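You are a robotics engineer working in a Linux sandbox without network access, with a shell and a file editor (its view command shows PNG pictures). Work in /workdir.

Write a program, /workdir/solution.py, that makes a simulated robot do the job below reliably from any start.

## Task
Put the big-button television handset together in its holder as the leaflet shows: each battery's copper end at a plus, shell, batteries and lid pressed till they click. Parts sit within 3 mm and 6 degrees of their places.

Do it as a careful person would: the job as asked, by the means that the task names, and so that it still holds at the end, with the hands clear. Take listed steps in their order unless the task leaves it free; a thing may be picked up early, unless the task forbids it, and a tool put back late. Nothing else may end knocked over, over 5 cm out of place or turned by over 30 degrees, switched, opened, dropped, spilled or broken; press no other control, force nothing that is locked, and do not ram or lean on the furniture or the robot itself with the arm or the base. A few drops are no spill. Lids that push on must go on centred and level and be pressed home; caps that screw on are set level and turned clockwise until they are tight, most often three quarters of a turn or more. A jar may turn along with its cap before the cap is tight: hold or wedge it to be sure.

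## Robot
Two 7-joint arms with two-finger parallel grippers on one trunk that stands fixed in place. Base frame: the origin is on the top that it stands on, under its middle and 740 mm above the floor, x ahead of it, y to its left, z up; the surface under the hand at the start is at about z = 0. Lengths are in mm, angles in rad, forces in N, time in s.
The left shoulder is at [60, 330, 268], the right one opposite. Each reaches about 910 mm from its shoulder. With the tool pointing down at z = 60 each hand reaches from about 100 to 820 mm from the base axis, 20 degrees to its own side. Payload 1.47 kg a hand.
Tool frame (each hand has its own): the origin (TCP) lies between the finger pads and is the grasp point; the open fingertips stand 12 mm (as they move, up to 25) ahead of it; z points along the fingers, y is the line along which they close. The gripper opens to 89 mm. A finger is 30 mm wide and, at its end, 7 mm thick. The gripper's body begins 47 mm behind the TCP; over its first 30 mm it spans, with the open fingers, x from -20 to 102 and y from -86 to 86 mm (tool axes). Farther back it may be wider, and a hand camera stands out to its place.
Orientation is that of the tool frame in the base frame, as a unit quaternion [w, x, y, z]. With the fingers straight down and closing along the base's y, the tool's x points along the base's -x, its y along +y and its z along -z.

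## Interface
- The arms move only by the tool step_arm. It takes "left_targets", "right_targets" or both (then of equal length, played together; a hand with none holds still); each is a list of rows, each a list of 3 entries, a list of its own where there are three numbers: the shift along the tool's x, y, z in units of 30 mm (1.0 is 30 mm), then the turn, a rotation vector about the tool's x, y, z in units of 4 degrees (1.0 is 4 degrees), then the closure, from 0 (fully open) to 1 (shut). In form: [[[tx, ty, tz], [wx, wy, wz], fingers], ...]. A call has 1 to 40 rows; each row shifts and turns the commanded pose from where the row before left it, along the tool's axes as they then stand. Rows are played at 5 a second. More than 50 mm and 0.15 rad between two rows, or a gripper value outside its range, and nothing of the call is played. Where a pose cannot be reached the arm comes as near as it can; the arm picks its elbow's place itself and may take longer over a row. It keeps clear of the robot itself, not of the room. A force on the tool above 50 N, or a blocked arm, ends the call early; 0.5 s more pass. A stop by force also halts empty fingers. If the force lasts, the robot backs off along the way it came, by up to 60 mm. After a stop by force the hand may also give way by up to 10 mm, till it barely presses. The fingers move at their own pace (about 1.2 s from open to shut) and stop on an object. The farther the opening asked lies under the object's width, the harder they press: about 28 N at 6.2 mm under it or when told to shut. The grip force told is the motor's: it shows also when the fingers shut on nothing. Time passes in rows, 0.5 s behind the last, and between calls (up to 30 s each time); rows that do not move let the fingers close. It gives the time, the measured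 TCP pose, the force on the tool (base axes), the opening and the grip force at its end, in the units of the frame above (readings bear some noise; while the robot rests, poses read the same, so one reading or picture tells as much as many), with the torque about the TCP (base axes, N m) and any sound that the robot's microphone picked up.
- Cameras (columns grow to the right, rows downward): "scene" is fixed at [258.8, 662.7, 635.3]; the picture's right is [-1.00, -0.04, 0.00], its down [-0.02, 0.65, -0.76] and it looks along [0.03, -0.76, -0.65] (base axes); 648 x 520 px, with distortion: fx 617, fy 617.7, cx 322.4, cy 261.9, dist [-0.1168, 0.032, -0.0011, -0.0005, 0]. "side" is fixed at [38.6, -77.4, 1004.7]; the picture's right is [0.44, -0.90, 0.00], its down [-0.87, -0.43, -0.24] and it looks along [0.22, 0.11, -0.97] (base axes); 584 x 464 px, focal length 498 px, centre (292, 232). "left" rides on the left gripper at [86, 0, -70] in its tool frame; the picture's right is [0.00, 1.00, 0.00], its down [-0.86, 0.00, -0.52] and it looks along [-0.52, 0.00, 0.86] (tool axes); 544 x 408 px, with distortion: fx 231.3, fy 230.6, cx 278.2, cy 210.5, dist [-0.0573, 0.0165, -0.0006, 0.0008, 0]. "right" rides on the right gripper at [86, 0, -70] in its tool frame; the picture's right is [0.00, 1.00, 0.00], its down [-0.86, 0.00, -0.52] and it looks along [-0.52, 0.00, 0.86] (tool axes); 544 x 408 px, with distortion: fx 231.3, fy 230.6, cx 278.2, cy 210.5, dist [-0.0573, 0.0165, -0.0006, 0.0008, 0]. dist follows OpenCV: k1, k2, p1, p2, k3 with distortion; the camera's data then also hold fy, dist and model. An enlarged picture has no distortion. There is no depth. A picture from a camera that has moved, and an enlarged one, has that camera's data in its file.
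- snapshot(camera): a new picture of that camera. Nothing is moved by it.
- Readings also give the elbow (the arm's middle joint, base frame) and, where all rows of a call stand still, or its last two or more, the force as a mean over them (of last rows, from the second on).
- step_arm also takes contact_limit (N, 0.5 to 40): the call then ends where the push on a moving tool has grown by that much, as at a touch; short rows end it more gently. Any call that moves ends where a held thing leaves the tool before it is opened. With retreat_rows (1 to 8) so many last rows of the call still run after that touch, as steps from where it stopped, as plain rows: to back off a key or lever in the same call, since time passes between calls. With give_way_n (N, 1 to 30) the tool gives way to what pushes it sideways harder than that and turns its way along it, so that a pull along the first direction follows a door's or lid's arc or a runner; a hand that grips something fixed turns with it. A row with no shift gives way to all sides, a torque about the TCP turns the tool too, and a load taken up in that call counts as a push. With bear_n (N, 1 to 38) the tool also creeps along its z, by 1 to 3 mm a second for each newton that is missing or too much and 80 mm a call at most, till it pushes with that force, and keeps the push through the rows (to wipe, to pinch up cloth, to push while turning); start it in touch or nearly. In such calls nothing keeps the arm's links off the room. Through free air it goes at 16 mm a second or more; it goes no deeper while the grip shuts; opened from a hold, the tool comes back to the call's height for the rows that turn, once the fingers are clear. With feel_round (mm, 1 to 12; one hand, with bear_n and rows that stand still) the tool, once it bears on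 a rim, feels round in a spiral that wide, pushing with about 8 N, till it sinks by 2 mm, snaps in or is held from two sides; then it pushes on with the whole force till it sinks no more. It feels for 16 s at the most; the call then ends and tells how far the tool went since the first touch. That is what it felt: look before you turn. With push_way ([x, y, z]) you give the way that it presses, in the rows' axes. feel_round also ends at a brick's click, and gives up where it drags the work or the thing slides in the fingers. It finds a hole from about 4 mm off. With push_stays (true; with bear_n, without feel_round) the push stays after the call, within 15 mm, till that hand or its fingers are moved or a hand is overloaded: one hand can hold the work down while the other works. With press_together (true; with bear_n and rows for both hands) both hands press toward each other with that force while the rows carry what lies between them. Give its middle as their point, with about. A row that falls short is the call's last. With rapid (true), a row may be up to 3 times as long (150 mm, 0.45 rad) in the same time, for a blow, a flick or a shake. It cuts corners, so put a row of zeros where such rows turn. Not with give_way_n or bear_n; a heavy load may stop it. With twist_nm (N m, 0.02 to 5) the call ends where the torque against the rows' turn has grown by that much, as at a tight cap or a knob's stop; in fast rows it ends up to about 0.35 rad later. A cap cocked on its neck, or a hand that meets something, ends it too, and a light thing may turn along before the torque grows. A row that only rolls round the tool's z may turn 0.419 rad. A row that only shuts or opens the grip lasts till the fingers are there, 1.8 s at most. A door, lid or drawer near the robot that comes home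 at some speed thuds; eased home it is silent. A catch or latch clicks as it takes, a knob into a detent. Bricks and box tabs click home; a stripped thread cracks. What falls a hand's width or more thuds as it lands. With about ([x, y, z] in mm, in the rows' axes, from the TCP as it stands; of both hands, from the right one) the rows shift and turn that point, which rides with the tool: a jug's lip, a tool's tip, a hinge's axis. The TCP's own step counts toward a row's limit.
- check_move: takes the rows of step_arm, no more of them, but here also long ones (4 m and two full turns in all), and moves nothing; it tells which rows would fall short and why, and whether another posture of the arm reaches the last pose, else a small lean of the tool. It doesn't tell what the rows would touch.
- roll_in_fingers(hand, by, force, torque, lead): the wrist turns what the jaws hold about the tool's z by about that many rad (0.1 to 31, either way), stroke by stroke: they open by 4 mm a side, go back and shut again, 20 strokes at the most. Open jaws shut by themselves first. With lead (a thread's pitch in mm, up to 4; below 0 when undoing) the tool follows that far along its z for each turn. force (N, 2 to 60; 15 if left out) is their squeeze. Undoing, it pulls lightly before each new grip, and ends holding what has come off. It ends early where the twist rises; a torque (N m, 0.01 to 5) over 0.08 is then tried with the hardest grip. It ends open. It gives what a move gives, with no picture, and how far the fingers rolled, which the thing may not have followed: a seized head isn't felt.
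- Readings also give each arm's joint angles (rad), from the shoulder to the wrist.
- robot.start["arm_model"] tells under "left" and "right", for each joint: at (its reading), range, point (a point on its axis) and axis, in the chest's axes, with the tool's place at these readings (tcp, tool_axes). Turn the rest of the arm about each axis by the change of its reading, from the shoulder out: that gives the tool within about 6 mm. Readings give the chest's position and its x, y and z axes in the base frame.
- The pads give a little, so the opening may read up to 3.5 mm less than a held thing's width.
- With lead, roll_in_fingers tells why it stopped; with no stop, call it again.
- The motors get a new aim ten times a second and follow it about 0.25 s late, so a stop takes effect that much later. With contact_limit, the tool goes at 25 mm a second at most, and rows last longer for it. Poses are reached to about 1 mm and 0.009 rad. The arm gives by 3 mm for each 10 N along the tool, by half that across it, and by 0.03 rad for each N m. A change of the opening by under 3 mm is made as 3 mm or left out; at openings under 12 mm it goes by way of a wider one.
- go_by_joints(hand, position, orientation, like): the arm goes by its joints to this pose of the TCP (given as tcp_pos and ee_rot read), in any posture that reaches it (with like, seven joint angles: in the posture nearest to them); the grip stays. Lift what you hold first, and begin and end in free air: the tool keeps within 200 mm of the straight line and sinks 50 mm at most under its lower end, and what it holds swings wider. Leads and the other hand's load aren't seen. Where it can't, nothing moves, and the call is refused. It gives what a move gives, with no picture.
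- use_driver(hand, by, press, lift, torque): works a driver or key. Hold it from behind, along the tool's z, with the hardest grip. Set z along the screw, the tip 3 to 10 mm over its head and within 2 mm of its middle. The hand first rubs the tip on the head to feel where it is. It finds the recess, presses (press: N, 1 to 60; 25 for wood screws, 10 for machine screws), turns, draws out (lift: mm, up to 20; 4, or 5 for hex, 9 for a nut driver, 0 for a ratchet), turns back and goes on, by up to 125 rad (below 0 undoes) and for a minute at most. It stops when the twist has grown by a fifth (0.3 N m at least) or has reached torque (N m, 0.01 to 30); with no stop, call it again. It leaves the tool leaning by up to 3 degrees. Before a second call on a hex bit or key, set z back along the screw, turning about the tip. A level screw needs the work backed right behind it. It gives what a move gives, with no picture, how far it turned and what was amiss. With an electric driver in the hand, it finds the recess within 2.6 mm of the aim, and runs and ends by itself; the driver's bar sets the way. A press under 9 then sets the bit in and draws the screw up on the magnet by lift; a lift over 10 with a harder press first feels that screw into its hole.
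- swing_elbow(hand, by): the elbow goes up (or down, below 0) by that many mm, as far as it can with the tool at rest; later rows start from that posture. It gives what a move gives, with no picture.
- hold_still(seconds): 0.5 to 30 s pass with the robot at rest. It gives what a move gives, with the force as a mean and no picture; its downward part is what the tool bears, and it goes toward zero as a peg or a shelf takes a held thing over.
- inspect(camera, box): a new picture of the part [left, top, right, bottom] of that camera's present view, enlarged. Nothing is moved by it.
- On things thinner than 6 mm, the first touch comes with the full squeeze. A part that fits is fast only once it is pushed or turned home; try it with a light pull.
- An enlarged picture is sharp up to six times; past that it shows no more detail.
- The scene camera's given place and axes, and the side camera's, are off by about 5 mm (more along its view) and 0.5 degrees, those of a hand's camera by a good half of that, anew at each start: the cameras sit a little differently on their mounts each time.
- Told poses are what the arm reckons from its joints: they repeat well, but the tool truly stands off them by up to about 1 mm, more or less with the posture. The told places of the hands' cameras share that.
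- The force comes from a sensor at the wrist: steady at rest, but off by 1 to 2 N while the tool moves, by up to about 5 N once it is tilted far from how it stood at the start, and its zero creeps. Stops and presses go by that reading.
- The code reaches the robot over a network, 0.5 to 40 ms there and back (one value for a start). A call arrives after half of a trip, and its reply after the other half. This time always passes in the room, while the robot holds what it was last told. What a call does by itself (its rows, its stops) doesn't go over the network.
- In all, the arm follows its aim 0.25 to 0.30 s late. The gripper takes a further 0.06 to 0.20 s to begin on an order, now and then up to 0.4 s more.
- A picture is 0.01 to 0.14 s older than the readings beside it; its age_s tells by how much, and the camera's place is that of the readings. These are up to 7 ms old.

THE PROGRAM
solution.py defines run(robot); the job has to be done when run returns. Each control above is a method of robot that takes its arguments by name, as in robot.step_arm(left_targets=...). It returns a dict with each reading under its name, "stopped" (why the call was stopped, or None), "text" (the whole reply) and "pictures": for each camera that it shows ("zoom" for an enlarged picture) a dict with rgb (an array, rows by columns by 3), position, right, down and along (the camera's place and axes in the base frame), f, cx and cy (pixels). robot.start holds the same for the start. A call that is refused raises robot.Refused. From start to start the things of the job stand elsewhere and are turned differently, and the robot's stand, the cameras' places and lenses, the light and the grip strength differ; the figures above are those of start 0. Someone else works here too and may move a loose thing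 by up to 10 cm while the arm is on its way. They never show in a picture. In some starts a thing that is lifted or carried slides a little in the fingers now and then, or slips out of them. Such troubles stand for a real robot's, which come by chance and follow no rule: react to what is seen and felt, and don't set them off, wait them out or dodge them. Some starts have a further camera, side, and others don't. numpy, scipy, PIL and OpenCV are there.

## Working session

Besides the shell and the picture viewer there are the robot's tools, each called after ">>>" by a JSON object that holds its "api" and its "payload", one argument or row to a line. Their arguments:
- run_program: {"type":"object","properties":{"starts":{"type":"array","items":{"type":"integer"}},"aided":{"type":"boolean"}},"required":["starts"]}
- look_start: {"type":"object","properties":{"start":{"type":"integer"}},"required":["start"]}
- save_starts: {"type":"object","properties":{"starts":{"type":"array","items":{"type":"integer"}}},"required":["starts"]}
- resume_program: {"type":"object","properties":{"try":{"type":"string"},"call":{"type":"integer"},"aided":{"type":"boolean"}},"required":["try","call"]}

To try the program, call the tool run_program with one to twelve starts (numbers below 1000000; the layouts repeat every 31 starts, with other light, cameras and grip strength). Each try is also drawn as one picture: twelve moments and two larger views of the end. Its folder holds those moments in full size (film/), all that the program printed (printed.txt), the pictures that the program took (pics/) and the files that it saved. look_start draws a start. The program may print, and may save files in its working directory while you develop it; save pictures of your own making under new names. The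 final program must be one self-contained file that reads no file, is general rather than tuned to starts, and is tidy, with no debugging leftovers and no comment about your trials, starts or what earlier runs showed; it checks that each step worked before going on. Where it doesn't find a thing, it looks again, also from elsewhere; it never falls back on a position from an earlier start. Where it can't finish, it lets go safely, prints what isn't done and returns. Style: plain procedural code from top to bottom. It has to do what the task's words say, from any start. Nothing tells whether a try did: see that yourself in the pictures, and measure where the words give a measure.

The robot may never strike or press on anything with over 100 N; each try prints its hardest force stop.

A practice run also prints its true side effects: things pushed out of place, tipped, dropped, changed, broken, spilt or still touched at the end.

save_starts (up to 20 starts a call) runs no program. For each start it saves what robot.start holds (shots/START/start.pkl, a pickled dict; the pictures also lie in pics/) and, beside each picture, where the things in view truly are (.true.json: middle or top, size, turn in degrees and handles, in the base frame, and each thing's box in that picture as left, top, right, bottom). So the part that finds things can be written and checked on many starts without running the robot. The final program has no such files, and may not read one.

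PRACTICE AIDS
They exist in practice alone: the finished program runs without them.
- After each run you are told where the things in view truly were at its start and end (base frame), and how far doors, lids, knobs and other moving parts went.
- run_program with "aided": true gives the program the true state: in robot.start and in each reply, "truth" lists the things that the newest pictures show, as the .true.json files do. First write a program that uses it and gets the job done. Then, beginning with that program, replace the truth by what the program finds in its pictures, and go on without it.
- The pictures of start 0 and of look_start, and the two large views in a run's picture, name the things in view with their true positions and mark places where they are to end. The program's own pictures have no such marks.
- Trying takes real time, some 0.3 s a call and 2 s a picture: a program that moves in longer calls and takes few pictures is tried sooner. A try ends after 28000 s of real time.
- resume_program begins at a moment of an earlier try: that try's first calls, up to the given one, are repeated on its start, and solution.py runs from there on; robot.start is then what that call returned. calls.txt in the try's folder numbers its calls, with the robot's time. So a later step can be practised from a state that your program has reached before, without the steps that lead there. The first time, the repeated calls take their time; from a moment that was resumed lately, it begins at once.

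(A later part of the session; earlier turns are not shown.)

```bash
cd /workdir; sed -n 1000,1300p solution.py
```

```text
def holding(part):
    """Whether the fingers, told to shut, stand at the part's width."""
    set_opening(job.hand, 0)
    return abs(job.now[job.hand + "_opening"] - part.width) < 3


def grasp(part):
    """Comes down on a part with open fingers and shuts them; tells whether they hold it."""
    hand, goal = job.hand, part.place @ part.grip
    deeper = 2 if part.trail else 0
    job.closure[hand] = 1 - (part.width + part.play) / 89
    if creep(hand, backed(goal, -deeper), backed(goal, 14)) > part.shallow + 2 * deeper:
        return False
    squared = part.place @ pose(yaw=part.slant[2])
    part.held = inv(goal) @ squared
    part.held[[0, 2], 3] = (inv(tool(hand)) @ squared)[[0, 2], 3]
    job.load = part
    return holding(part)


def let_go(part):
    if job.closure[job.hand] == 1:
        set_opening(job.hand, max(job.now[job.hand + "_opening"], part.width) + 8)
    part.held = job.load = None
    lift(job.hand, 30)


def pick_up(part):
    """Takes a part that has been found; tells whether that worked."""
    plan(part)
    if not (part.button or part.trail) and hover(part.base.place @ part.seat @ grip(part, part.turn), 60):
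        measure_base(part)
    if hover(raised(part.place, 20 * bool(part.trail)) @ part.grip, part.width + 20):
        if not (part.trail or (locate(part) and best_way(part)[0] == part.way)):
            return False
        if grasp(part):
            return True
        let_go(part)
        lose(part, [part.place])
    part.failed.append(part.way)
    return False


def room_for(part):
    """Points just above the ground, in a part's frame, that cover it and the room for the fingers round it."""
    return list(product(*[np.linspace(-1, 1, 9) * (size / 2 + 30) for size in part.patch], [1 - part.foot]))


def free_spot(part):
    """A place on the bare table where the part is easy to set down and to take."""
    things, room, options = surroundings(part), room_for(part), []
    for x, y in product(np.arange(-200, 80 - part.patch[0] / 2, 20), range(-190, 31, 20)):
        spot = pose(apply(job.bench, (x, y, part.foot)), yaw_of(part.place))
        cost = 2000 * covered(apply(spot, room), things) + 0.05 * norm((spot - part.place)[:2, 3])
        for turn in range(0, 360, 45 if part.tipping else 360):
            frame, again = spot @ pose(yaw=turn, pitch=part.tipping), spot @ pose(yaw=turn) @ grip(part, part.turn)
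            options.append((cost + effort(job.hand, frame @ part.grip) + strain(job.hand, again), frame))
    return min(options, key=lambda option: option[0])[1]


def set_down(part):
    """Sets the held part down on the bare table; if it has been lost, notes where."""
    hand, place = job.hand, free_spot(part)
    goal = place @ inv(part.held)
    if holding(part):
        go(hand, raised(goal, 15), CROSSING)
    if holding(part):
        creep(hand, raised(goal, -5))
        part.place, part.trail = pose((*(tool(hand) - goal)[:2, 3], 0)) @ place, []
    else:
        lose(part, [frame @ part.held for frame in (*job.way, tool(hand)) if norm((frame - tool(hand))[:3, 3]) < 75])
    part.way = None
    part.failed.clear()
    part.barred.clear()
    let_go(part)


def turn_over(part):
    """Takes a tumbled button by the sides of its flange and sets it down a good way nearer to upright."""
    stem, side = part.place[:3, 2], int(abs(part.place[2, 1]) < abs(part.place[2, 0]))
    across = np.cross(stem, (0, 0, 1))
    if len(part.model[0].corners) == 4:
        across = np.copysign(1, across @ part.place[:3, side]) * part.place[:3, side]
    flange = pose(apply(part.place, (0, 0, 6.6)), np.degrees(np.arctan2(-across[0], across[1])))
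    stand_in = copy(part)
    vars(stand_in).update(place=flange, widths={0: part.patch[side]}, handle=-4, tips=-4, foot=10, shallow=0, play=10,
                          faces=(0,), tipping=50)
    if pick_up(stand_in):
        set_down(stand_in)
    lose(part, stand_in.trail or [stand_in.place])


# ---------------------------------------------------------------- putting parts in

def sits_well(part):
    """Looks at the held part and tells whether it still sits in the fingers as it was taken."""
    frame = tool(job.hand) @ part.held
    along, across = np.roll((2, 0.4), part.turn % 180 // 90)
    seen, share = fit(close_ups(part, frame), part.model, frame, (along, across, 0.1, 0.2, 0.2, 0.2), 2)
    return share > 0.2 and norm(seen[:3, 3] - frame[:3, 3]) < 1.8


def measure_base(part):
    """Brings the place of what the part goes into up to date, if the camera shows enough of it."""
    base = part.base
    pictures = close_ups(part, base.place @ part.seat, 120)
    for picture in pictures:
        picture.in_front += [(other.model, other.place) for other in job.parts if other.seated and other.base is base]
        if part.held is not None:
            picture.in_front.append((part.model, tool(job.hand) @ part.held))
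    model = shell_model() if base is job.shell else base.model
    near, far = [fit(pictures, model, start, (1.5, 1.5, 0.03, 0.02, 0.02, 0.4), 2)
                 for start in (base.place, search(pictures[0], model, [base.place], 4)[0])]
    frame, share = far if far[1] > near[1] + 0.1 else near
    if share > 0.4:
        base.place = frame


def lower_in(part):
    """Lowers the held part into its seat, feeling for it if need be; tells whether it got there."""
    if part.button:
        measure_base(part)
    hand, goal = job.hand, part.base.place @ part.seat @ inv(part.held)
    if creep(hand, raised(goal, part.release), raised(goal, part.entry + 2)) > part.leeway:
        bear(hand, 6, 5, feel_round=3)
    return tool(hand)[2, 3] - goal[2, 3] - part.release < part.leeway + 0.4


def in_seat(part):
    """Whether a part lies in its seat, or near enough to it to be pressed home."""
    error, slack = inv(part.base.place @ part.seat) @ part.place, 1.8 if part.press else 1
    return norm(error[:3, 3]) < 2.8 * slack and abs(wrap(yaw_of(error), part.symmetry)) < 4.5 and error[2, 2] > 0.985


def shows_seated(part):
    """Whether the camera, from where it is, shows a part in its seat."""
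    seat = part.base.place @ part.seat
    part.place, share = fit(close_ups(part, seat), part.model, seat, (2, 2, 0.3, 0.3, 0.3, 3), 2.5)
    if share < (0.4 if part.press else 0.6) or not in_seat(part):
        lose(part, [*part.trail, seat])
    return part.place is not None


def put_in(part):
    """Carries the held part to its seat, lets go of it there and looks at it; if it won't go in, sets it down."""
    clicks = job.clicks
    above = raised(part.base.place @ part.seat, part.entry + 5) @ inv(part.held)
    if go(job.hand, above, CROSSING) and sits_well(part) and (lower_in(part) or job.clicks > clicks):
        let_go(part)
    else:
        set_down(part)
        if part.place is not None:
            return
    hover(part.base.place @ part.seat @ part.grip, part.width + 24)
    shows_seated(part)


def touch(part, spots, turns=(0, 180)):
    """Sets shut fingertips down towards the handiest of these spots of a part; tells whether the hand got there."""
    hand = job.hand
    goals = [hand_pose(spot + (0, 0, 24.3), yaw_of(part.place) + turn)
             for spot, turn in product(apply(part.place, spots), turns)]
    goal = min(goals, key=lambda at: effort(hand, at) + crowding(part, at, 0, 0) + norm((at - part.place)[:2, 3]))
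    set_opening(hand, 0)
    if not go(hand, raised(goal, 45), CROSSING):
        return False
    creep(hand, goal, raised(goal, 12))
    return True


def press_home(part, clicks):
    """Presses on a part with shut fingers; tells whether more than so many clicks have been heard by then."""
    if touch(part, [(0, 0, part.press - 2)]):
        for force in (12, 22, 30, 38):
            bear(job.hand, force, 8)
            if job.clicks > clicks:
                break
        lift(job.hand, 30)
    return job.clicks > clicks


def drag(part):
    """Draws a part that is hemmed in a little way into the clear; the back shell is drawn by its battery bay."""
    things, room = surroundings(part), apply(part.place, room_for(part))
    shift = min((pose(35 * pose(yaw=way)[:3, 0]) for way in range(0, 360, 30)),
                key=lambda shift: covered(apply(shift, room), things))
    spots = list(product(np.linspace(-0.5, 0.5, 5) * part.patch[0], np.linspace(-0.3, 0.3, 3) * part.patch[1], [0]))
    if touch(part, [(-49.5, 0, 10)]) if part is job.back else touch(part, spots, range(0, 360, 15)):
        start = job.aim[job.hand]
        play(job.hand, [start] * 5 + line(start, shift @ start, 3), bear_n=4, give_way_n=8)
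        lift(job.hand, 30)
    part.failed.append(part.failed[-1])
    lose(part, [part.place, shift @ part.place])



# ---------------------------------------------------------------- the job

def begin(robot):
    job.robot, job.now = robot, dict(robot.start)
    job.mount, job.closure, job.bench, job.hand, job.clicks = {}, {"left": 0.0, "right": 0.0}, None, None, 0
    job.leaflet_end, job.load = -300, None
    job.aim = {hand: tool(hand) for hand in SIDE}
    job.shell = thing("front shell", HOLES, None, (196, 56), spots=[(-45, 0), (45, 0)])
    job.parts = handset_parts(job.shell)
    job.back = job.parts[9]
    job.first_views = {name: prepared(picture, name) for name, picture in robot.start["pictures"].items()}
    for hand in SIDE:
        job.first_views[hand].on_tool = inv(tool(hand)) @ job.first_views[hand].pose


def assemble(part):
    """Takes a part and puts it in; one that lies askew or is hard to get at is first set down in the clear."""
    clicks, presses = job.clicks, 0
    for _ in range(16):
        if part.place is None:
            look_for(part)
        if in_seat(part) and presses < 2:
            if part.press is None or press_home(part, clicks):
                part.place = part.base.place @ part.seat if part.press else part.place
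                part.trail, part.seated = [], True
                return
            presses += 1
            lose(part, [part.place])
        elif len(part.failed) % 4 == 3 and off_holder(part.place):
            drag(part)
        elif part.button and part.place[2, 2] < 0.6:
            turn_over(part)
        elif pick_up(part):
            presses = 0
            if part.trail or any(part.slant):
                set_down(part)
            else:
                put_in(part)
    raise Unfinished(f"the {part.name} would not go in")


def check_buttons(buttons):
    """Looks the buttons over, since putting in one may have nudged another, and sees to any that is out of place."""
    for heading in (90, 0, 45):
        if buttons and look_down(apply(job.bench, (0, 0, 25)), 190, yaw_of(job.bench) + heading):
            buttons = [part for part in buttons if not shows_seated(part)]
    for part in buttons:
        part.seated = False
        assemble(part)


def plus_ahead(picture, seat):
    """How much brighter the cross stroke of a plus shows at a battery seat's +x end than at the other, -1 to 1."""
    strokes = [[[(end * x, y + along, -5.25) for along in np.linspace(-2.5, 2.5, 6)]
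                for x, y in product(np.linspace(13, 17, 9), range(-2, 3))] for end in (1, -1)]
    ahead, behind = sample(picture.smooth, project(picture, apply(seat, strokes))).mean(3).min(2).max(1)
    return (ahead - behind) / (ahead + behind)


def read_marks(batteries):
    """Turns each battery's seat so that the copper end comes to lie at the plus that is printed in the bay."""
    bay = apply(job.back.place, (-49.5, 0, 9))
    for heading in (90, 0, 45):
        if look_down(bay, 150, yaw_of(job.bench) + heading):
            measure_base(batteries[0])
            picture = enlarge(hand_view(job.hand), bay, 80)
            readings = [plus_ahead(picture, job.back.place @ part.seat) for part in batteries]
            if min(readings) < -0.12 and max(readings) > 0.12:
                for part, reading in zip(batteries, readings):
                    part.seat = part.seat @ pose(yaw=180 * (reading < 0))
                return
    raise Unfinished("the plus marks could not be read")


def withdraw():
    """Sets down what is held and takes the hand clear."""
    if job.load:
        set_down(job.load)
    if job.hand:
        park(job.hand)


def run(robot):
    begin(robot)
    *buttons, board, back, first_battery, second_battery, lid = job.parts
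    try:
        find_holder()
        calibrate_hands()
        for part in buttons:
            assemble(part)
        check_buttons(buttons)
        assemble(board)
        assemble(back)
        read_marks([first_battery, second_battery])
        assemble(first_battery)
        assemble(second_battery)
        assemble(lid)
        print("The handset is put together.")
    except (Unfinished, robot.Refused) as trouble:
        print(f"Stopped: {trouble}. Not fitted:", ", ".join(part.name for part in job.parts if not part.seated))
    withdraw()
```

```bash
cd /workdir; cp -r src src_044; cat > mk.sh <<'EOF'
#!/bin/bash
cd /workdir; cat $(ls src/[a-w]*_*.py | LC_ALL=C sort) > clean.py
python - <<'PY'
import re
s = open('clean.py').read()
s = re.sub(r'\n+(# -{20,})', r'\n\n\n\1', s)
open('clean.py', 'w').write(s)
PY
if [ "$1" = clean ]; then cp clean.py solution.py; else cat clean.py src/x_debug.py $1 > solution.py; fi
python -c "import ast;ast.parse(open('solution.py').read())" && wc -l clean.py
EOF
./mk.sh clean; python -m pyflakes solution.py 2>&1 | head; head -5 solution.py; python -c "print([(s,s%31) for s in range(100,140)])"
```

```text
1302 clean.py
python3.13: No module named pyflakes
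import re
from contextlib import suppress
from copy import copy
from itertools import product
from types import SimpleNamespace
[(100, 7), (101, 8), (102, 9), (103, 10), (104, 11), (105, 12), (106, 13), (107, 14), (108, 15), (109, 16), (110, 17), (111, 18), (112, 19), (113, 20), (114, 21), (115, 22), (116, 23), (117, 24), (118, 25), (119, 26), (120, 27), (121, 28), (122, 29), (123, 30), (124, 0), (125, 1), (126, 2), (127, 3), (128, 4), (129, 5), (130, 6), (131, 7), (132, 8), (133, 9), (134, 10), (135, 11), (136, 12), (137, 13), (138, 14), (139, 15)]
```

>>> {"api": "run_program", "payload": {
  "starts": [101,105,106,110,114,117,118,123,125,129]
}}

```text
start 101: the program ran to its end; ended at 382 s after 302 calls; force stops 0; side effects: none; picture: runs/044_start101/film.png
truly, at the start (base frame, mm): round button middle [477.0, 231.0, 8.0], turned -91.0 degrees; rocker button middle [221.0, 202.0, 8.0], turned -123.0 degrees; rocker button middle [265.0, 279.0, 8.0], turned -64.0 degrees; big round button middle [242.0, 142.0, 8.0], turned -58.0 degrees; square button middle [426.0, 262.0, 8.0], turned -82.0 degrees; square button middle [283.0, 66.0, 8.0], turned -39.0 degrees; square button middle [397.0, 219.0, 8.0], turned -52.0 degrees; square button middle [318.0, 229.0, 8.0], turned 37.0 degrees; circuit board middle [445.0, 47.0, 17.0], turned -91.0 degrees; handset back shell middle [139.0, 91.0, 10.0], turned -93.0 degrees; copper-ended battery middle [257.0, -49.0, 5.0], turned 151.0 degrees; copper-ended battery middle [364.0, -165.0, 13.0], turned -83.0 degrees; battery lid middle [428.0, -157.0, 18.0], turned -83.0 degrees; handset front shell middle [355.0, 60.0, 24.0], turned -90.0 degrees; ribbed rest middle [445.0, 47.0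, 6.0], turned -91.0 degrees; battery rest middle [378.0, -163.0, 9.0], turned -83.0 degrees
truly, at the end (base frame, mm): round button middle [367.0, -13.0, 19.0], turned -89.0 degrees; rocker button middle [343.0, 20.0, 19.0], turned -90.0 degrees; rocker button middle [368.0, 20.0, 19.0], turned -90.0 degrees; big round button middle [355.0, 58.0, 19.0], turned -90.0 degrees; square button middle [368.0, 90.0, 19.0], turned -90.0 degrees; square button middle [343.0, 90.0, 19.0], turned 0.0 degrees; square button middle [368.0, 118.0, 19.0], turned -90.0 degrees; square button middle [343.0, 118.0, 19.0], turned -1.0 degrees; circuit board middle [355.0, 60.0, 32.0], turned -90.0 degrees; handset back shell middle [356.0, 60.0, 33.0], turned -90.0 degrees; copper-ended battery middle [348.0, 109.0, 37.0], turned -90.0 degrees; copper-ended battery middle [362.0, 109.0, 37.0], turned 90.0 degrees; battery lid middle [355.0, 109.0, 43.0], turned -90.0 degrees
The handset is put together.

start 105: the program ran to its end; ended at 412 s after 300 calls; force stops 1, the hardest at 50 N; side effects: none; picture: runs/044_start105/film.png
truly, at the start (base frame, mm): round button middle [300.0, 325.0, 8.0], turned 81.0 degrees; rocker button middle [412.0, 204.0, 8.0], turned -167.0 degrees; rocker button middle [195.0, 433.0, 8.0], turned -100.0 degrees; big round button middle [384.0, 302.0, 8.0], turned 17.0 degrees; square button middle [211.0, 367.0, 8.0], turned -85.0 degrees; square button middle [501.0, 387.0, 8.0], turned -108.0 degrees; square button middle [258.0, 269.0, 8.0], turned -164.0 degrees; square button middle [420.0, 359.0, 8.0], turned 19.0 degrees; circuit board middle [315.0, 540.0, 17.0], turned 48.0 degrees; handset back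 shell middle [619.0, 450.0, 10.0], turned -177.0 degrees; copper-ended battery middle [624.0, 673.0, 5.0], turned -165.0 degrees; copper-ended battery middle [513.0, 657.0, 13.0], turned 63.0 degrees; battery lid middle [456.0, 687.0, 18.0], turned 63.0 degrees; handset front shell middle [414.0, 492.0, 24.0], turned 45.0 degrees; ribbed rest middle [315.0, 540.0, 6.0], turned 48.0 degrees; handset leaflet middle [210.0, 670.0, 133.0], turned 45.0 degrees
truly, at the end (base frame, mm): round button middle [458.0, 551.0, 19.0], turned 137.0 degrees; rocker button middle [434.0, 528.0, 19.0], turned -135.0 degrees; rocker button middle [451.0, 511.0, 19.0], turned -135.0 degrees; big round button middle [416.0, 493.0, 19.0], turned 46.0 degrees; square button middle [384.0, 479.0, 19.0], turned -45.0 degrees; square button middle [402.0, 461.0, 19.0], turned -135.0 degrees; square button middle [365.0, 459.0, 19.0], turned -135.0 degrees; square button middle [383.0, 442.0, 19.0], turned 45.0 degrees; circuit board middle [414.0, 491.0, 32.0], turned 45.0 degrees; handset back shell middle [414.0, 492.0, 33.0], turned 45.0 degrees; copper-ended battery middle [385.0, 452.0, 37.0], turned 45.0 degrees; copper-ended battery middle [375.0, 462.0, 37.0], turned -135.0 degrees; battery lid middle [380.0, 457.0, 43.0], turned 45.0 degrees
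The handset is put together.

start 106: the program ran to its end; ended at 440 s after 311 calls; force stops 0; side effects: none; picture: runs/044_start106/film.png
truly, at the start (base frame, mm): round button middle [358.0, -30.0, 8.0], turned 176.0 degrees; rocker button middle [240.0, 79.0, 8.0], turned 117.0 degrees; rocker button middle [385.0, 157.0, 8.0], turned -17.0 degrees; big round button middle [187.0, 8.0, 8.0], turned 60.0 degrees; square button middle [390.0, 80.0, 8.0], turned -127.0 degrees; square button middle [186.0, 91.0, 8.0], turned -156.0 degrees; square button middle [382.0, 43.0, 8.0], turned -69.0 degrees; square button middle [280.0, 102.0, 8.0], turned -113.0 degrees; circuit board middle [410.0, -90.0, 17.0], turned -90.0 degrees; handset back shell middle [97.0, -148.0, 10.0], turned -27.0 degrees; copper-ended battery middle [246.0, -346.0, 13.0], turned -14.0 degrees; copper-ended battery middle [235.0, -228.0, 5.0], turned 39.0 degrees; battery lid middle [352.0, -297.0, 18.0], turned -82.0 degrees; router middle [524.0, -388.0, 80.0], turned -90.0 degrees; handset leaflet middle [552.0, -42.0, 133.0], turned -89.0 degrees; disc player middle [524.0, -512.0, 43.0], turned -90.0 degrees
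truly, at the end (base frame, mm): round button middle [316.0, -163.0, 19.0], turned 180.0 degrees; rocker button middle [318.0, -130.0, 19.0], turned 90.0 degrees; rocker button middle [293.0, -130.0, 19.0], turned -90.0 degrees; big round button middle [305.0, -92.0, 19.0], turned -1.0 degrees; square button middle [318.0, -60.0, 19.0], turned -90.0 degrees; square button middle [293.0, -60.0, 19.0], turned 180.0 degrees; square button middle [318.0, -32.0, 19.0], turned -90.0 degrees; square button middle [293.0, -31.0, 19.0], turned -90.0 degrees; circuit board middle [305.0, -90.0, 32.0], turned -90.0 degrees; handset back shell middle [305.0, -90.0, 33.0], turned -90.0 degrees; copper-ended battery middle [313.0, -41.0, 37.0], turned 90.0 degrees; copper-ended battery middle [298.0, -41.0, 37.0], turned -90.0 degrees; battery lid middle [306.0, -40.0, 44.0], turned -90.0 degrees; network plug middle [360.0, -573.0, 7.0], turned -90.0 degrees; video lead middle [243.0, -455.0, 3.0]; video plug middle [357.0, -507.0, 6.0], turned -90.0 degrees
The handset is put together.

start 110: the program ran to its end; ended at 364 s after 282 calls; force stops 0; side effects: none; picture: runs/044_start110/film.png
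truly, at the start (base frame, mm): round button middle [526.0, -213.0, 8.0], turned 22.0 degrees; rocker button middle [353.0, -247.0, 8.0], turned -101.0 degrees; rocker button middle [435.0, -68.0, 8.0], turned -83.0 degrees; big round button middle [431.0, -232.0, 8.0], turned -40.0 degrees; square button middle [432.0, -144.0, 8.0], turned -3.0 degrees; square button middle [426.0, -302.0, 8.0], turned -175.0 degrees; square button middle [324.0, -182.0, 8.0], turned -128.0 degrees; square button middle [548.0, -181.0, 8.0], turned -31.0 degrees; circuit board middle [638.0, -288.0, 17.0], turned -48.0 degrees; handset back shell middle [438.0, -461.0, 10.0], turned 162.0 degrees; copper-ended battery middle [590.0, -513.0, 5.0], turned -134.0 degrees; copper-ended battery middle [695.0, -521.0, 13.0], turned -32.0 degrees; battery lid middle [729.0, -466.0, 18.0], turned -32.0 degrees; handset leaflet middle [712.0, -135.0, 133.0], turned -47.0 degrees; handset front shell middle [562.0, -343.0, 24.0], turned -45.0 degrees
truly, at the end (base frame, mm): round button middle [623.0, -387.0, 19.0], turned 46.0 degrees; rocker button middle [600.0, -363.0, 19.0], turned -45.0 degrees; rocker button middle [582.0, -381.0, 19.0], turned -45.0 degrees; big round button middle [565.0, -345.0, 19.0], turned -45.0 degrees; square button middle [551.0, -313.0, 19.0], turned -45.0 degrees; square button middle [533.0, -331.0, 19.0], turned -135.0 degrees; square button middle [531.0, -293.0, 19.0], turned -135.0 degrees; square button middle [513.0, -311.0, 19.0], turned -45.0 degrees; circuit board middle [564.0, -343.0, 32.0], turned -45.0 degrees; handset back shell middle [563.0, -343.0, 33.0], turned -45.0 degrees; copper-ended battery middle [523.0, -314.0, 37.0],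 turned -45.0 degrees; copper-ended battery middle [533.0, -303.0, 37.0], turned 135.0 degrees; battery lid middle [528.0, -309.0, 43.0], turned -45.0 degrees
The handset is put together.

start 114: the program ran to its end; ended at 387 s after 324 calls; force stops 0; side effects: none; picture: runs/044_start114/film.png
truly, at the start (base frame, mm): round button middle [454.0, -21.0, 8.0], turned -100.0 degrees; rocker button middle [266.0, 64.0, 8.0], turned 147.0 degrees; rocker button middle [404.0, 88.0, 8.0], turned -94.0 degrees; big round button middle [214.0, -81.0, 8.0], turned -115.0 degrees; square button middle [425.0, 140.0, 8.0], turned -21.0 degrees; square button middle [302.0, -19.0, 8.0], turned 80.0 degrees; square button middle [318.0, 127.0, 8.0], turned 105.0 degrees; square button middle [393.0, 44.0, 8.0], turned 27.0 degrees; circuit board middle [443.0, -169.0, 17.0], turned -90.0 degrees; handset back shell middle [135.0, -149.0, 10.0], turned -3.0 degrees; copper-ended battery middle [220.0, -331.0, 5.0], turned 61.0 degrees; copper-ended battery middle [334.0, -288.0, 13.0], turned 156.0 degrees; battery lid middle [405.0, -325.0, 18.0], turned -90.0 degrees; handset leaflet middle [604.0, -52.0, 133.0], turned -90.0 degrees; router middle [574.0, -438.0, 80.0], turned -90.0 degrees; battery rest middle [355.0, -325.0, 9.0], turned -90.0 degrees
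truly, at the end (base frame, mm): round button middle [366.0, -212.0, 19.0], turned -174.0 degrees; rocker button middle [368.0, -179.0, 19.0], turned 90.0 degrees; rocker button middle [343.0, -179.0, 19.0], turned -90.0 degrees; big round button middle [355.0, -141.0, 19.0], turned 178.0 degrees; square button middle [368.0, -109.0, 19.0], turned -1.0 degrees; square button middle [343.0, -109.0, 19.0], turned 89.0 degrees; square button middle [368.0, -81.0, 19.0], turned 90.0 degrees; square button middle [343.0, -81.0, 19.0], turned 0.0 degrees; circuit board middle [356.0, -139.0, 32.0], turned -90.0 degrees; handset back shell middle [356.0, -139.0, 33.0], turned -90.0 degrees; copper-ended battery middle [363.0, -90.0, 37.0], turned 90.0 degrees; copper-ended battery middle [348.0, -90.0, 37.0], turned -91.0 degrees; battery lid middle [355.0, -90.0, 43.0], turned -90.0 degrees; video lead middle [293.0, -505.0, 3.0]; network plug middle [410.0, -623.0, 7.0], turned -90.0 degrees; video plug middle [407.0, -557.0, 6.0], turned -90.0 degrees
The handset is put together.

start 117: the program ran to its end; ended at 489 s after 342 calls; force stops 0; side effects: none; picture: runs/044_start117/film.png
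truly, at the start (base frame, mm): round button middle [448.0, 125.0, 8.0], turned -17.0 degrees; rocker button middle [111.0, 97.0, 8.0], turned 115.0 degrees; rocker button middle [448.0, 201.0, 8.0], turned -112.0 degrees; big round button middle [281.0, 139.0, 8.0], turned -20.0 degrees; square button middle [310.0, 219.0, 8.0], turned 141.0 degrees; square button middle [277.0, -38.0, 8.0], turned 21.0 degrees; square button middle [377.0, 218.0, 8.0], turned -66.0 degrees; square button middle [399.0, 137.0, 8.0], turned -89.0 degrees; circuit board middle [447.0, -19.0, 17.0], turned -94.0 degrees; handset back shell middle [192.0, 10.0, 10.0], turned 101.0 degrees; copper-ended battery middle [234.0, -180.0, 10.0], turned 22.0 degrees; copper-ended battery middle [194.0, -286.0, 5.0], turned 34.0 degrees; battery lid middle [379.0, -214.0, 18.0], turned -94.0 degrees; handset leaflet middle [609.0, -61.0, 133.0], turned -87.0 degrees; handset front shell middle [355.0, -40.0, 24.0], turned -90.0 degrees; ribbed rest middle [447.0, -19.0, 6.0], turned -94.0 degrees
truly, at the end (base frame, mm): round button middle [367.0, -113.0, 19.0], turned -4.0 degrees; rocker button middle [368.0, -80.0, 19.0], turned 90.0 degrees; rocker button middle [343.0, -80.0, 19.0], turned -90.0 degrees; big round button middle [356.0, -42.0, 19.0], turned 0.0 degrees; square button middle [368.0, -10.0, 19.0], turned 90.0 degrees; square button middle [343.0, -10.0, 19.0], turned 0.0 degrees; square button middle [368.0, 18.0, 19.0], turned -88.0 degrees; square button middle [343.0, 18.0, 19.0], turned -90.0 degrees; circuit board middle [356.0, -39.0, 32.0], turned -90.0 degrees; handset back shell middle [356.0, -40.0, 33.0], turned -90.0 degrees; copper-ended battery middle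 [363.0, 9.0, 37.0], turned 90.0 degrees; copper-ended battery middle [348.0, 9.0, 37.0], turned -90.0 degrees; battery lid middle [356.0, 9.0, 44.0], turned -90.0 degrees; network plug middle [410.0, -523.0, 7.0], turned -90.0 degrees; video lead middle [293.0, -405.0, 3.0]
The handset is put together.

start 118: the program ran to its end; ended at 612 s after 384 calls; force stops 0; side effects: none; picture: runs/044_start118/film.png
truly, at the start (base frame, mm): round button middle [444.0, 104.0, 8.0], turned -113.0 degrees; rocker button middle [122.0, 183.0, 8.0], turned 1.0 degrees; rocker button middle [374.0, 172.0, 8.0], turned -13.0 degrees; big round button middle [325.0, 127.0, 8.0], turned -170.0 degrees; square button middle [432.0, 142.0, 8.0], turned 76.0 degrees; square button middle [254.0, 158.0, 8.0], turned -115.0 degrees; square button middle [365.0, 213.0, 8.0], turned -109.0 degrees; square button middle [380.0, 117.0, 8.0], turned 121.0 degrees; circuit board middle [453.0, -29.0, 17.0], turned -91.0 degrees; handset back shell middle [181.0, -35.0, 10.0], turned -100.0 degrees; copper-ended battery middle [145.0, -236.0, 5.0], turned 80.0 degrees; copper-ended battery middle [246.0, -321.0, 5.0], turned 130.0 degrees; battery lid middle [362.0, -222.0, 18.0], turned -92.0 degrees; handset leaflet middle [615.0, -55.0, 133.0], turned -93.0 degrees; handset front shell middle [355.0, -40.0, 24.0], turned -90.0 degrees; router middle [574.0, -338.0, 80.0], turned -90.0 degrees
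truly, at the end (base frame, mm): round button middle [366.0, -112.0, 19.0], turned -92.0 degrees; rocker button middle [368.0, -80.0, 19.0], turned -90.0 degrees; rocker button middle [343.0, -79.0, 19.0], turned -90.0 degrees; big round button middle [356.0, -42.0, 19.0], turned -179.0 degrees; square button middle [368.0, -9.0, 19.0], turned 90.0 degrees; square button middle [343.0, -9.0, 19.0], turned -90.0 degrees; square button middle [368.0, 18.0, 19.0], turned -90.0 degrees; square button middle [343.0, 19.0, 19.0], turned 89.0 degrees; circuit board middle [355.0, -40.0, 32.0], turned -90.0 degrees; handset back shell middle [355.0, -39.0, 33.0], turned -90.0 degrees; copper-ended battery middle [348.0, 10.0, 37.0], turned -90.0 degrees; copper-ended battery middle [363.0, 10.0, 37.0], turned 89.0 degrees; battery lid middle [356.0, 10.0, 44.0], turned -90.0 degrees; video lead middle [294.0, -405.0, 3.0]
The handset is put together.

start 123: the program ran to its end; ended at 505 s after 373 calls; force stops 0; side effects: none; picture: runs/044_start123/film.png
truly, at the start (base frame, mm): round button middle [456.0, 78.0, 8.0], turned 9.0 degrees; rocker button middle [255.0, 152.0, 8.0], turned -155.0 degrees; rocker button middle [378.0, 152.0, 8.0], turned -112.0 degrees; big round button middle [312.0, 124.0, 8.0], turned -54.0 degrees; square button middle [450.0, 238.0, 8.0], turned 173.0 degrees; square button middle [124.0, -71.0, 8.0], turned 96.0 degrees; square button middle [248.0, 201.0, 8.0], turned 2.0 degrees; square button middle [260.0, 32.0, 8.0], turned -10.0 degrees; circuit board middle [462.0, -48.0, 17.0], turned -89.0 degrees; handset back shell middle [211.0, -97.0, 10.0], turned 89.0 degrees; copper-ended battery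 middle [138.0, -138.0, 5.0], turned -155.0 degrees; copper-ended battery middle [389.0, -286.0, 10.0], turned 120.0 degrees; battery lid middle [452.0, -222.0, 18.0], turned -79.0 degrees; battery rest middle [403.0, -231.0, 9.0], turned -79.0 degrees; handset leaflet middle [617.0, -40.0, 133.0], turned -92.0 degrees; handset front shell middle [355.0, -40.0, 24.0], turned -90.0 degrees
truly, at the end (base frame, mm): round button middle [366.0, -113.0, 19.0], turned -5.0 degrees; rocker button middle [343.0, -80.0, 19.0], turned 90.0 degrees; rocker button middle [368.0, -80.0, 19.0], turned -90.0 degrees; big round button middle [355.0, -42.0, 19.0], turned -92.0 degrees; square button middle [368.0, -10.0, 19.0], turned 90.0 degrees; square button middle [343.0, -10.0, 19.0], turned 90.0 degrees; square button middle [368.0, 18.0, 19.0], turned 0.0 degrees; square button middle [343.0, 18.0, 19.0], turned 0.0 degrees; circuit board middle [355.0, -40.0, 32.0], turned -90.0 degrees; handset back shell middle [356.0, -40.0, 33.0], turned -90.0 degrees; copper-ended battery middle [348.0, 9.0, 37.0], turned -90.0 degrees; copper-ended battery middle [389.0, -286.0, 10.0], turned 120.0 degrees; battery lid middle [452.0, -222.0, 18.0], turned -79.0 degrees; network plug middle [410.0, -523.0, 7.0], turned -90.0 degrees; video lead middle [294.0, -405.0, 3.0]
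Stopped: the second battery was not found. Not fitted: second battery, battery lid

start 125: the program ran to its end; ended at 446 s after 302 calls; force stops 0; side effects: none; picture: runs/044_start125/film.png
truly, at the start (base frame, mm): round button middle [410.0, 248.0, 8.0], turned -117.0 degrees; rocker button middle [245.0, 257.0, 8.0], turned -148.0 degrees; rocker button middle [300.0, 310.0, 8.0], turned 121.0 degrees; big round button middle [244.0, 161.0, 8.0], turned -111.0 degrees; square button middle [464.0, 381.0, 8.0], turned 116.0 degrees; square button middle [359.0, 202.0, 8.0], turned -145.0 degrees; square button middle [472.0, 194.0, 8.0], turned 67.0 degrees; square button middle [423.0, 163.0, 8.0], turned -39.0 degrees; circuit board middle [452.0, 35.0, 17.0], turned -90.0 degrees; handset back shell middle [127.0, 144.0, 10.0], turned -77.0 degrees; copper-ended battery middle [311.0, -144.0, 13.0], turned -106.0 degrees; copper-ended battery middle [266.0, -57.0, 5.0], turned 157.0 degrees; battery lid middle [416.0, -174.0, 18.0], turned -106.0 degrees; handset leaflet middle [610.0, 55.0, 133.0], turned -90.0 degrees; ribbed rest middle [452.0, 35.0, 6.0], turned -90.0 degrees; handset front shell middle [355.0, 60.0, 24.0], turned -90.0 degrees
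truly, at the end (base frame, mm): round button middle [366.0, -12.0, 19.0], turned -92.0 degrees; rocker button middle [342.0, 21.0, 19.0], turned 90.0 degrees; rocker button middle [368.0, 21.0, 19.0], turned 90.0 degrees; big round button middle [355.0, 59.0, 19.0], turned -90.0 degrees; square button middle [368.0, 91.0, 19.0], turned 90.0 degrees; square button middle [343.0, 91.0, 19.0], turned 180.0 degrees; square button middle [368.0, 119.0, 19.0], turned 90.0 degrees; square button middle [343.0, 119.0, 19.0], turned -90.0 degrees; circuit board middle [355.0, 61.0, 32.0], turned -90.0 degrees; handset back shell middle [355.0, 61.0, 33.0], turned -90.0 degrees; copper-ended battery middle [363.0, 110.0, 37.0], turned 90.0 degrees; copper-ended battery middle [349.0, 110.0, 37.0], turned -90.0 degrees; battery lid middle [356.0, 110.0, 43.0], turned -90.0 degrees
The handset is put together.

start 129: the program ran to its end; ended at 443 s after 324 calls; force stops 0; side effects: none; picture: runs/044_start129/film.png
truly, at the start (base frame, mm): round button middle [469.0, 128.0, 8.0], turned 22.0 degrees; rocker button middle [301.0, 256.0, 8.0], turned -100.0 degrees; rocker button middle [412.0, 170.0, 8.0], turned -113.0 degrees; big round button middle [326.0, 132.0, 8.0], turned -78.0 degrees; square button middle [525.0, 174.0, 8.0], turned 92.0 degrees; square button middle [281.0, 123.0, 8.0], turned 178.0 degrees; square button middle [368.0, 245.0, 8.0], turned 16.0 degrees; square button middle [402.0, 120.0, 8.0], turned 109.0 degrees; circuit board middle [458.0, -19.0, 17.0], turned -91.0 degrees; handset back shell middle [158.0, 20.0, 10.0], turned 82.0 degrees; copper-ended battery middle [230.0, -254.0, 13.0], turned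 -88.0 degrees; copper-ended battery middle [297.0, -264.0, 13.0], turned -82.0 degrees; battery lid middle [361.0, -256.0, 18.0], turned -82.0 degrees; handset leaflet middle [609.0, -66.0, 133.0], turned -88.0 degrees; handset front shell middle [355.0, -40.0, 24.0], turned -90.0 degrees; router middle [574.0, -338.0, 80.0], turned -90.0 degrees
truly, at the end (base frame, mm): round button middle [366.0, -113.0, 19.0], turned -1.0 degrees; rocker button middle [367.0, -80.0, 19.0], turned -90.0 degrees; rocker button middle [342.0, -80.0, 19.0], turned -90.0 degrees; big round button middle [354.0, -42.0, 19.0], turned -89.0 degrees; square button middle [367.0, -10.0, 19.0], turned 90.0 degrees; square button middle [342.0, -10.0, 19.0], turned -179.0 degrees; square button middle [367.0, 18.0, 19.0], turned 0.0 degrees; square button middle [342.0, 18.0, 19.0], turned 90.0 degrees; circuit board middle [355.0, -41.0, 32.0], turned -90.0 degrees; handset back shell middle [355.0, -40.0, 33.0], turned -90.0 degrees; copper-ended battery middle [348.0, 9.0, 37.0], turned -90.0 degrees; copper-ended battery middle [362.0, 9.0, 37.0], turned 90.0 degrees; battery lid middle [355.0, 8.0, 44.0], turned -90.0 degrees; network plug middle [410.0, -523.0, 7.0], turned -90.0 degrees; video lead middle [294.0, -405.0, 3.0]
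The handset is put together.
```

```bash
cd /workdir; ls runs/044_start123 runs/044_start123/pics | head -30; tail -75 runs/044_start123/calls.txt | cut -c1-170; echo; grep -n -i "force\|stopp" runs/044_start105/calls.txt | cut -c1-250 | head
```

```text
runs/044_start123:
calls.txt
film
film.png
pics
printed.txt
solution.py

runs/044_start123/pics:
000_left.json
000_left.png
000_right.json
000_right.png
000_scene.json
000_scene.png
000_side.json
000_side.png
001_zoom.json
001_zoom.png
007_left.json
007_left.png
008_zoom.json
008_zoom.png
009_zoom.json
009_zoom.png
010_zoom.json
010_zoom.png
012_zoom.json
012_zoom.png
014_zoom.json
299 382.9 s check_move
300 385.0 s step_arm
301 385.1 s snapshot
302 385.1 s check_move
303 386.9 s step_arm
304 386.9 s snapshot
305 386.9 s check_move
306 389.6 s step_arm
307 389.6 s snapshot
308 389.7 s check_move
309 391.6 s step_arm
310 391.6 s snapshot
311 391.6 s inspect
312 392.2 s check_move
313 393.3 s step_arm
314 393.4 s snapshot
315 393.4 s inspect
316 397.0 s inspect
317 400.5 s inspect
318 406.4 s check_move
319 409.5 s step_arm
320 409.6 s snapshot
321 409.6 s inspect
322 413.1 s inspect
323 419.5 s check_move
324 423.0 s step_arm
325 423.0 s snapshot
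326 423.1 s inspect
327 426.4 s check_move
328 428.2 s step_arm
329 428.2 s inspect
330 431.6 s check_move
331 433.1 s step_arm
332 433.1 s snapshot
333 433.2 s inspect
334 436.5 s inspect
335 439.8 s check_move
336 441.4 s step_arm
337 441.4 s snapshot
338 441.4 s inspect
339 444.8 s check_move
340 446.7 s step_arm
341 446.7 s inspect
342 450.3 s check_move
343 452.8 s step_arm
344 452.8 s snapshot
345 452.9 s inspect
346 456.2 s inspect
347 459.4 s check_move
348 462.1 s step_arm
349 462.1 s inspect
350 465.5 s check_move
351 467.6 s step_arm
352 467.7 s snapshot
353 467.7 s inspect
354 470.8 s check_move
355 472.9 s step_arm
356 472.9 s inspect
357 476.2 s check_move
358 478.7 s step_arm
359 478.7 s snapshot
360 478.8 s inspect
361 481.9 s check_move
362 483.9 s step_arm
363 483.9 s inspect
364 487.5 s check_move
365 489.3 s step_arm
366 489.3 s snapshot
367 489.3 s inspect
368 492.8 s check_move
369 494.7 s step_arm
370 494.7 s snapshot
371 494.8 s inspect
372 498.1 s inspect
373 505.1 s step_arm
```

View /workdir/runs/044_start123/film.png

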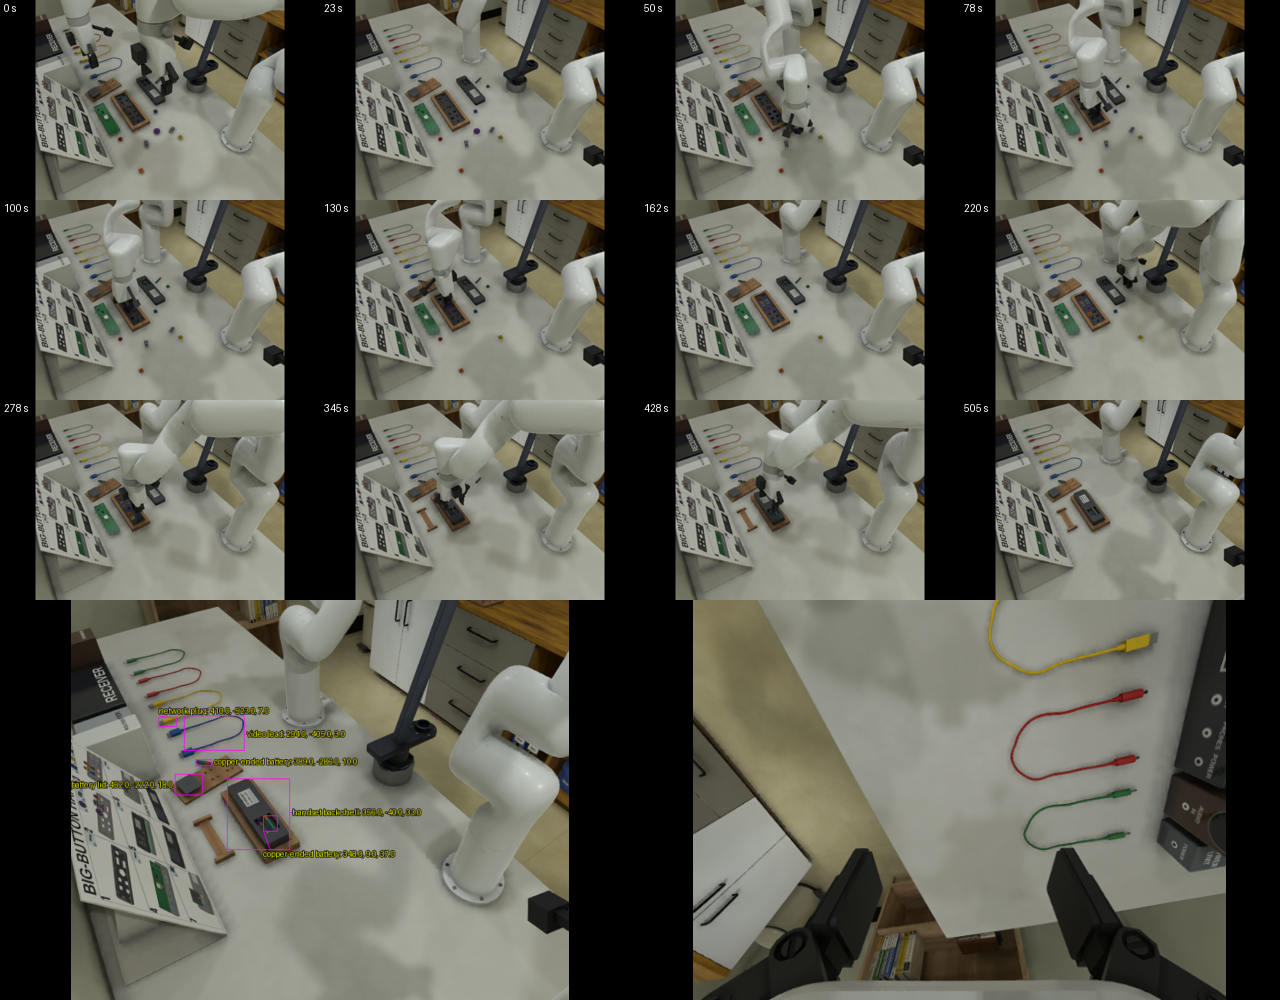

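```bash
cd /workdir; ls runs/044_start123/pics | grep png | tail -45 | tr '\n' ' '; rm -f v/a.png; python - <<'EOF'
import cv2, glob, numpy as np
fs=[f for f in sorted(glob.glob('runs/044_start123/pics/*.png')) if 283<=int(f.split('/')[-1][:3])<=330 and 'scene' not in f]
print(fs)
ims=[]
for f in fs[:20]:
    im=cv2.resize(cv2.imread(f),(408,306)); cv2.putText(im,f.split('/')[-1],(5,15),0,0.5,(0,0,255),1); ims.append(im)
while len(ims)%4: ims.append(np.zeros_like(ims[0]))
cv2.imwrite('v/a.png',np.vstack([np.hstack(ims[i:i+4]) for i in range(0,len(ims),4)]))
EOF
```

```text
313_zoom.png 322_left.png 323_zoom.png 326_left.png 327_zoom.png 328_zoom.png 331_left.png 334_left.png 335_zoom.png 339_left.png 342_left.png 345_left.png 348_left.png 349_zoom.png 352_left.png 353_zoom.png 354_zoom.png 355_zoom.png 359_left.png 360_zoom.png 361_zoom.png 364_left.png 365_zoom.png 369_zoom.png 372_left.png 373_zoom.png 374_zoom.png 377_left.png 378_zoom.png 381_zoom.png 385_left.png 386_zoom.png 387_zoom.png 390_zoom.png 393_left.png 394_zoom.png 397_zoom.png 401_left.png 402_zoom.png 405_zoom.png 408_left.png 409_zoom.png 412_left.png 413_zoom.png 414_zoom.png ['runs/044_start123/pics/285_zoom.png', 'runs/044_start123/pics/286_zoom.png', 'runs/044_start123/pics/296_zoom.png', 'runs/044_start123/pics/297_zoom.png', 'runs/044_start123/pics/301_zoom.png', 'runs/044_start123/pics/303_zoom.png', 'runs/044_start123/pics/308_zoom.png', 'runs/044_start123/pics/313_zoom.png', 'runs/044_start123/pics/322_left.png', 'runs/044_start123/pics/323_zoom.png', 'runs/044_start123/pics/326_left.png', 'runs/044_start123/pics/327_zoom.png', 'runs/044_start123/pics/328_zoom.png']
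```

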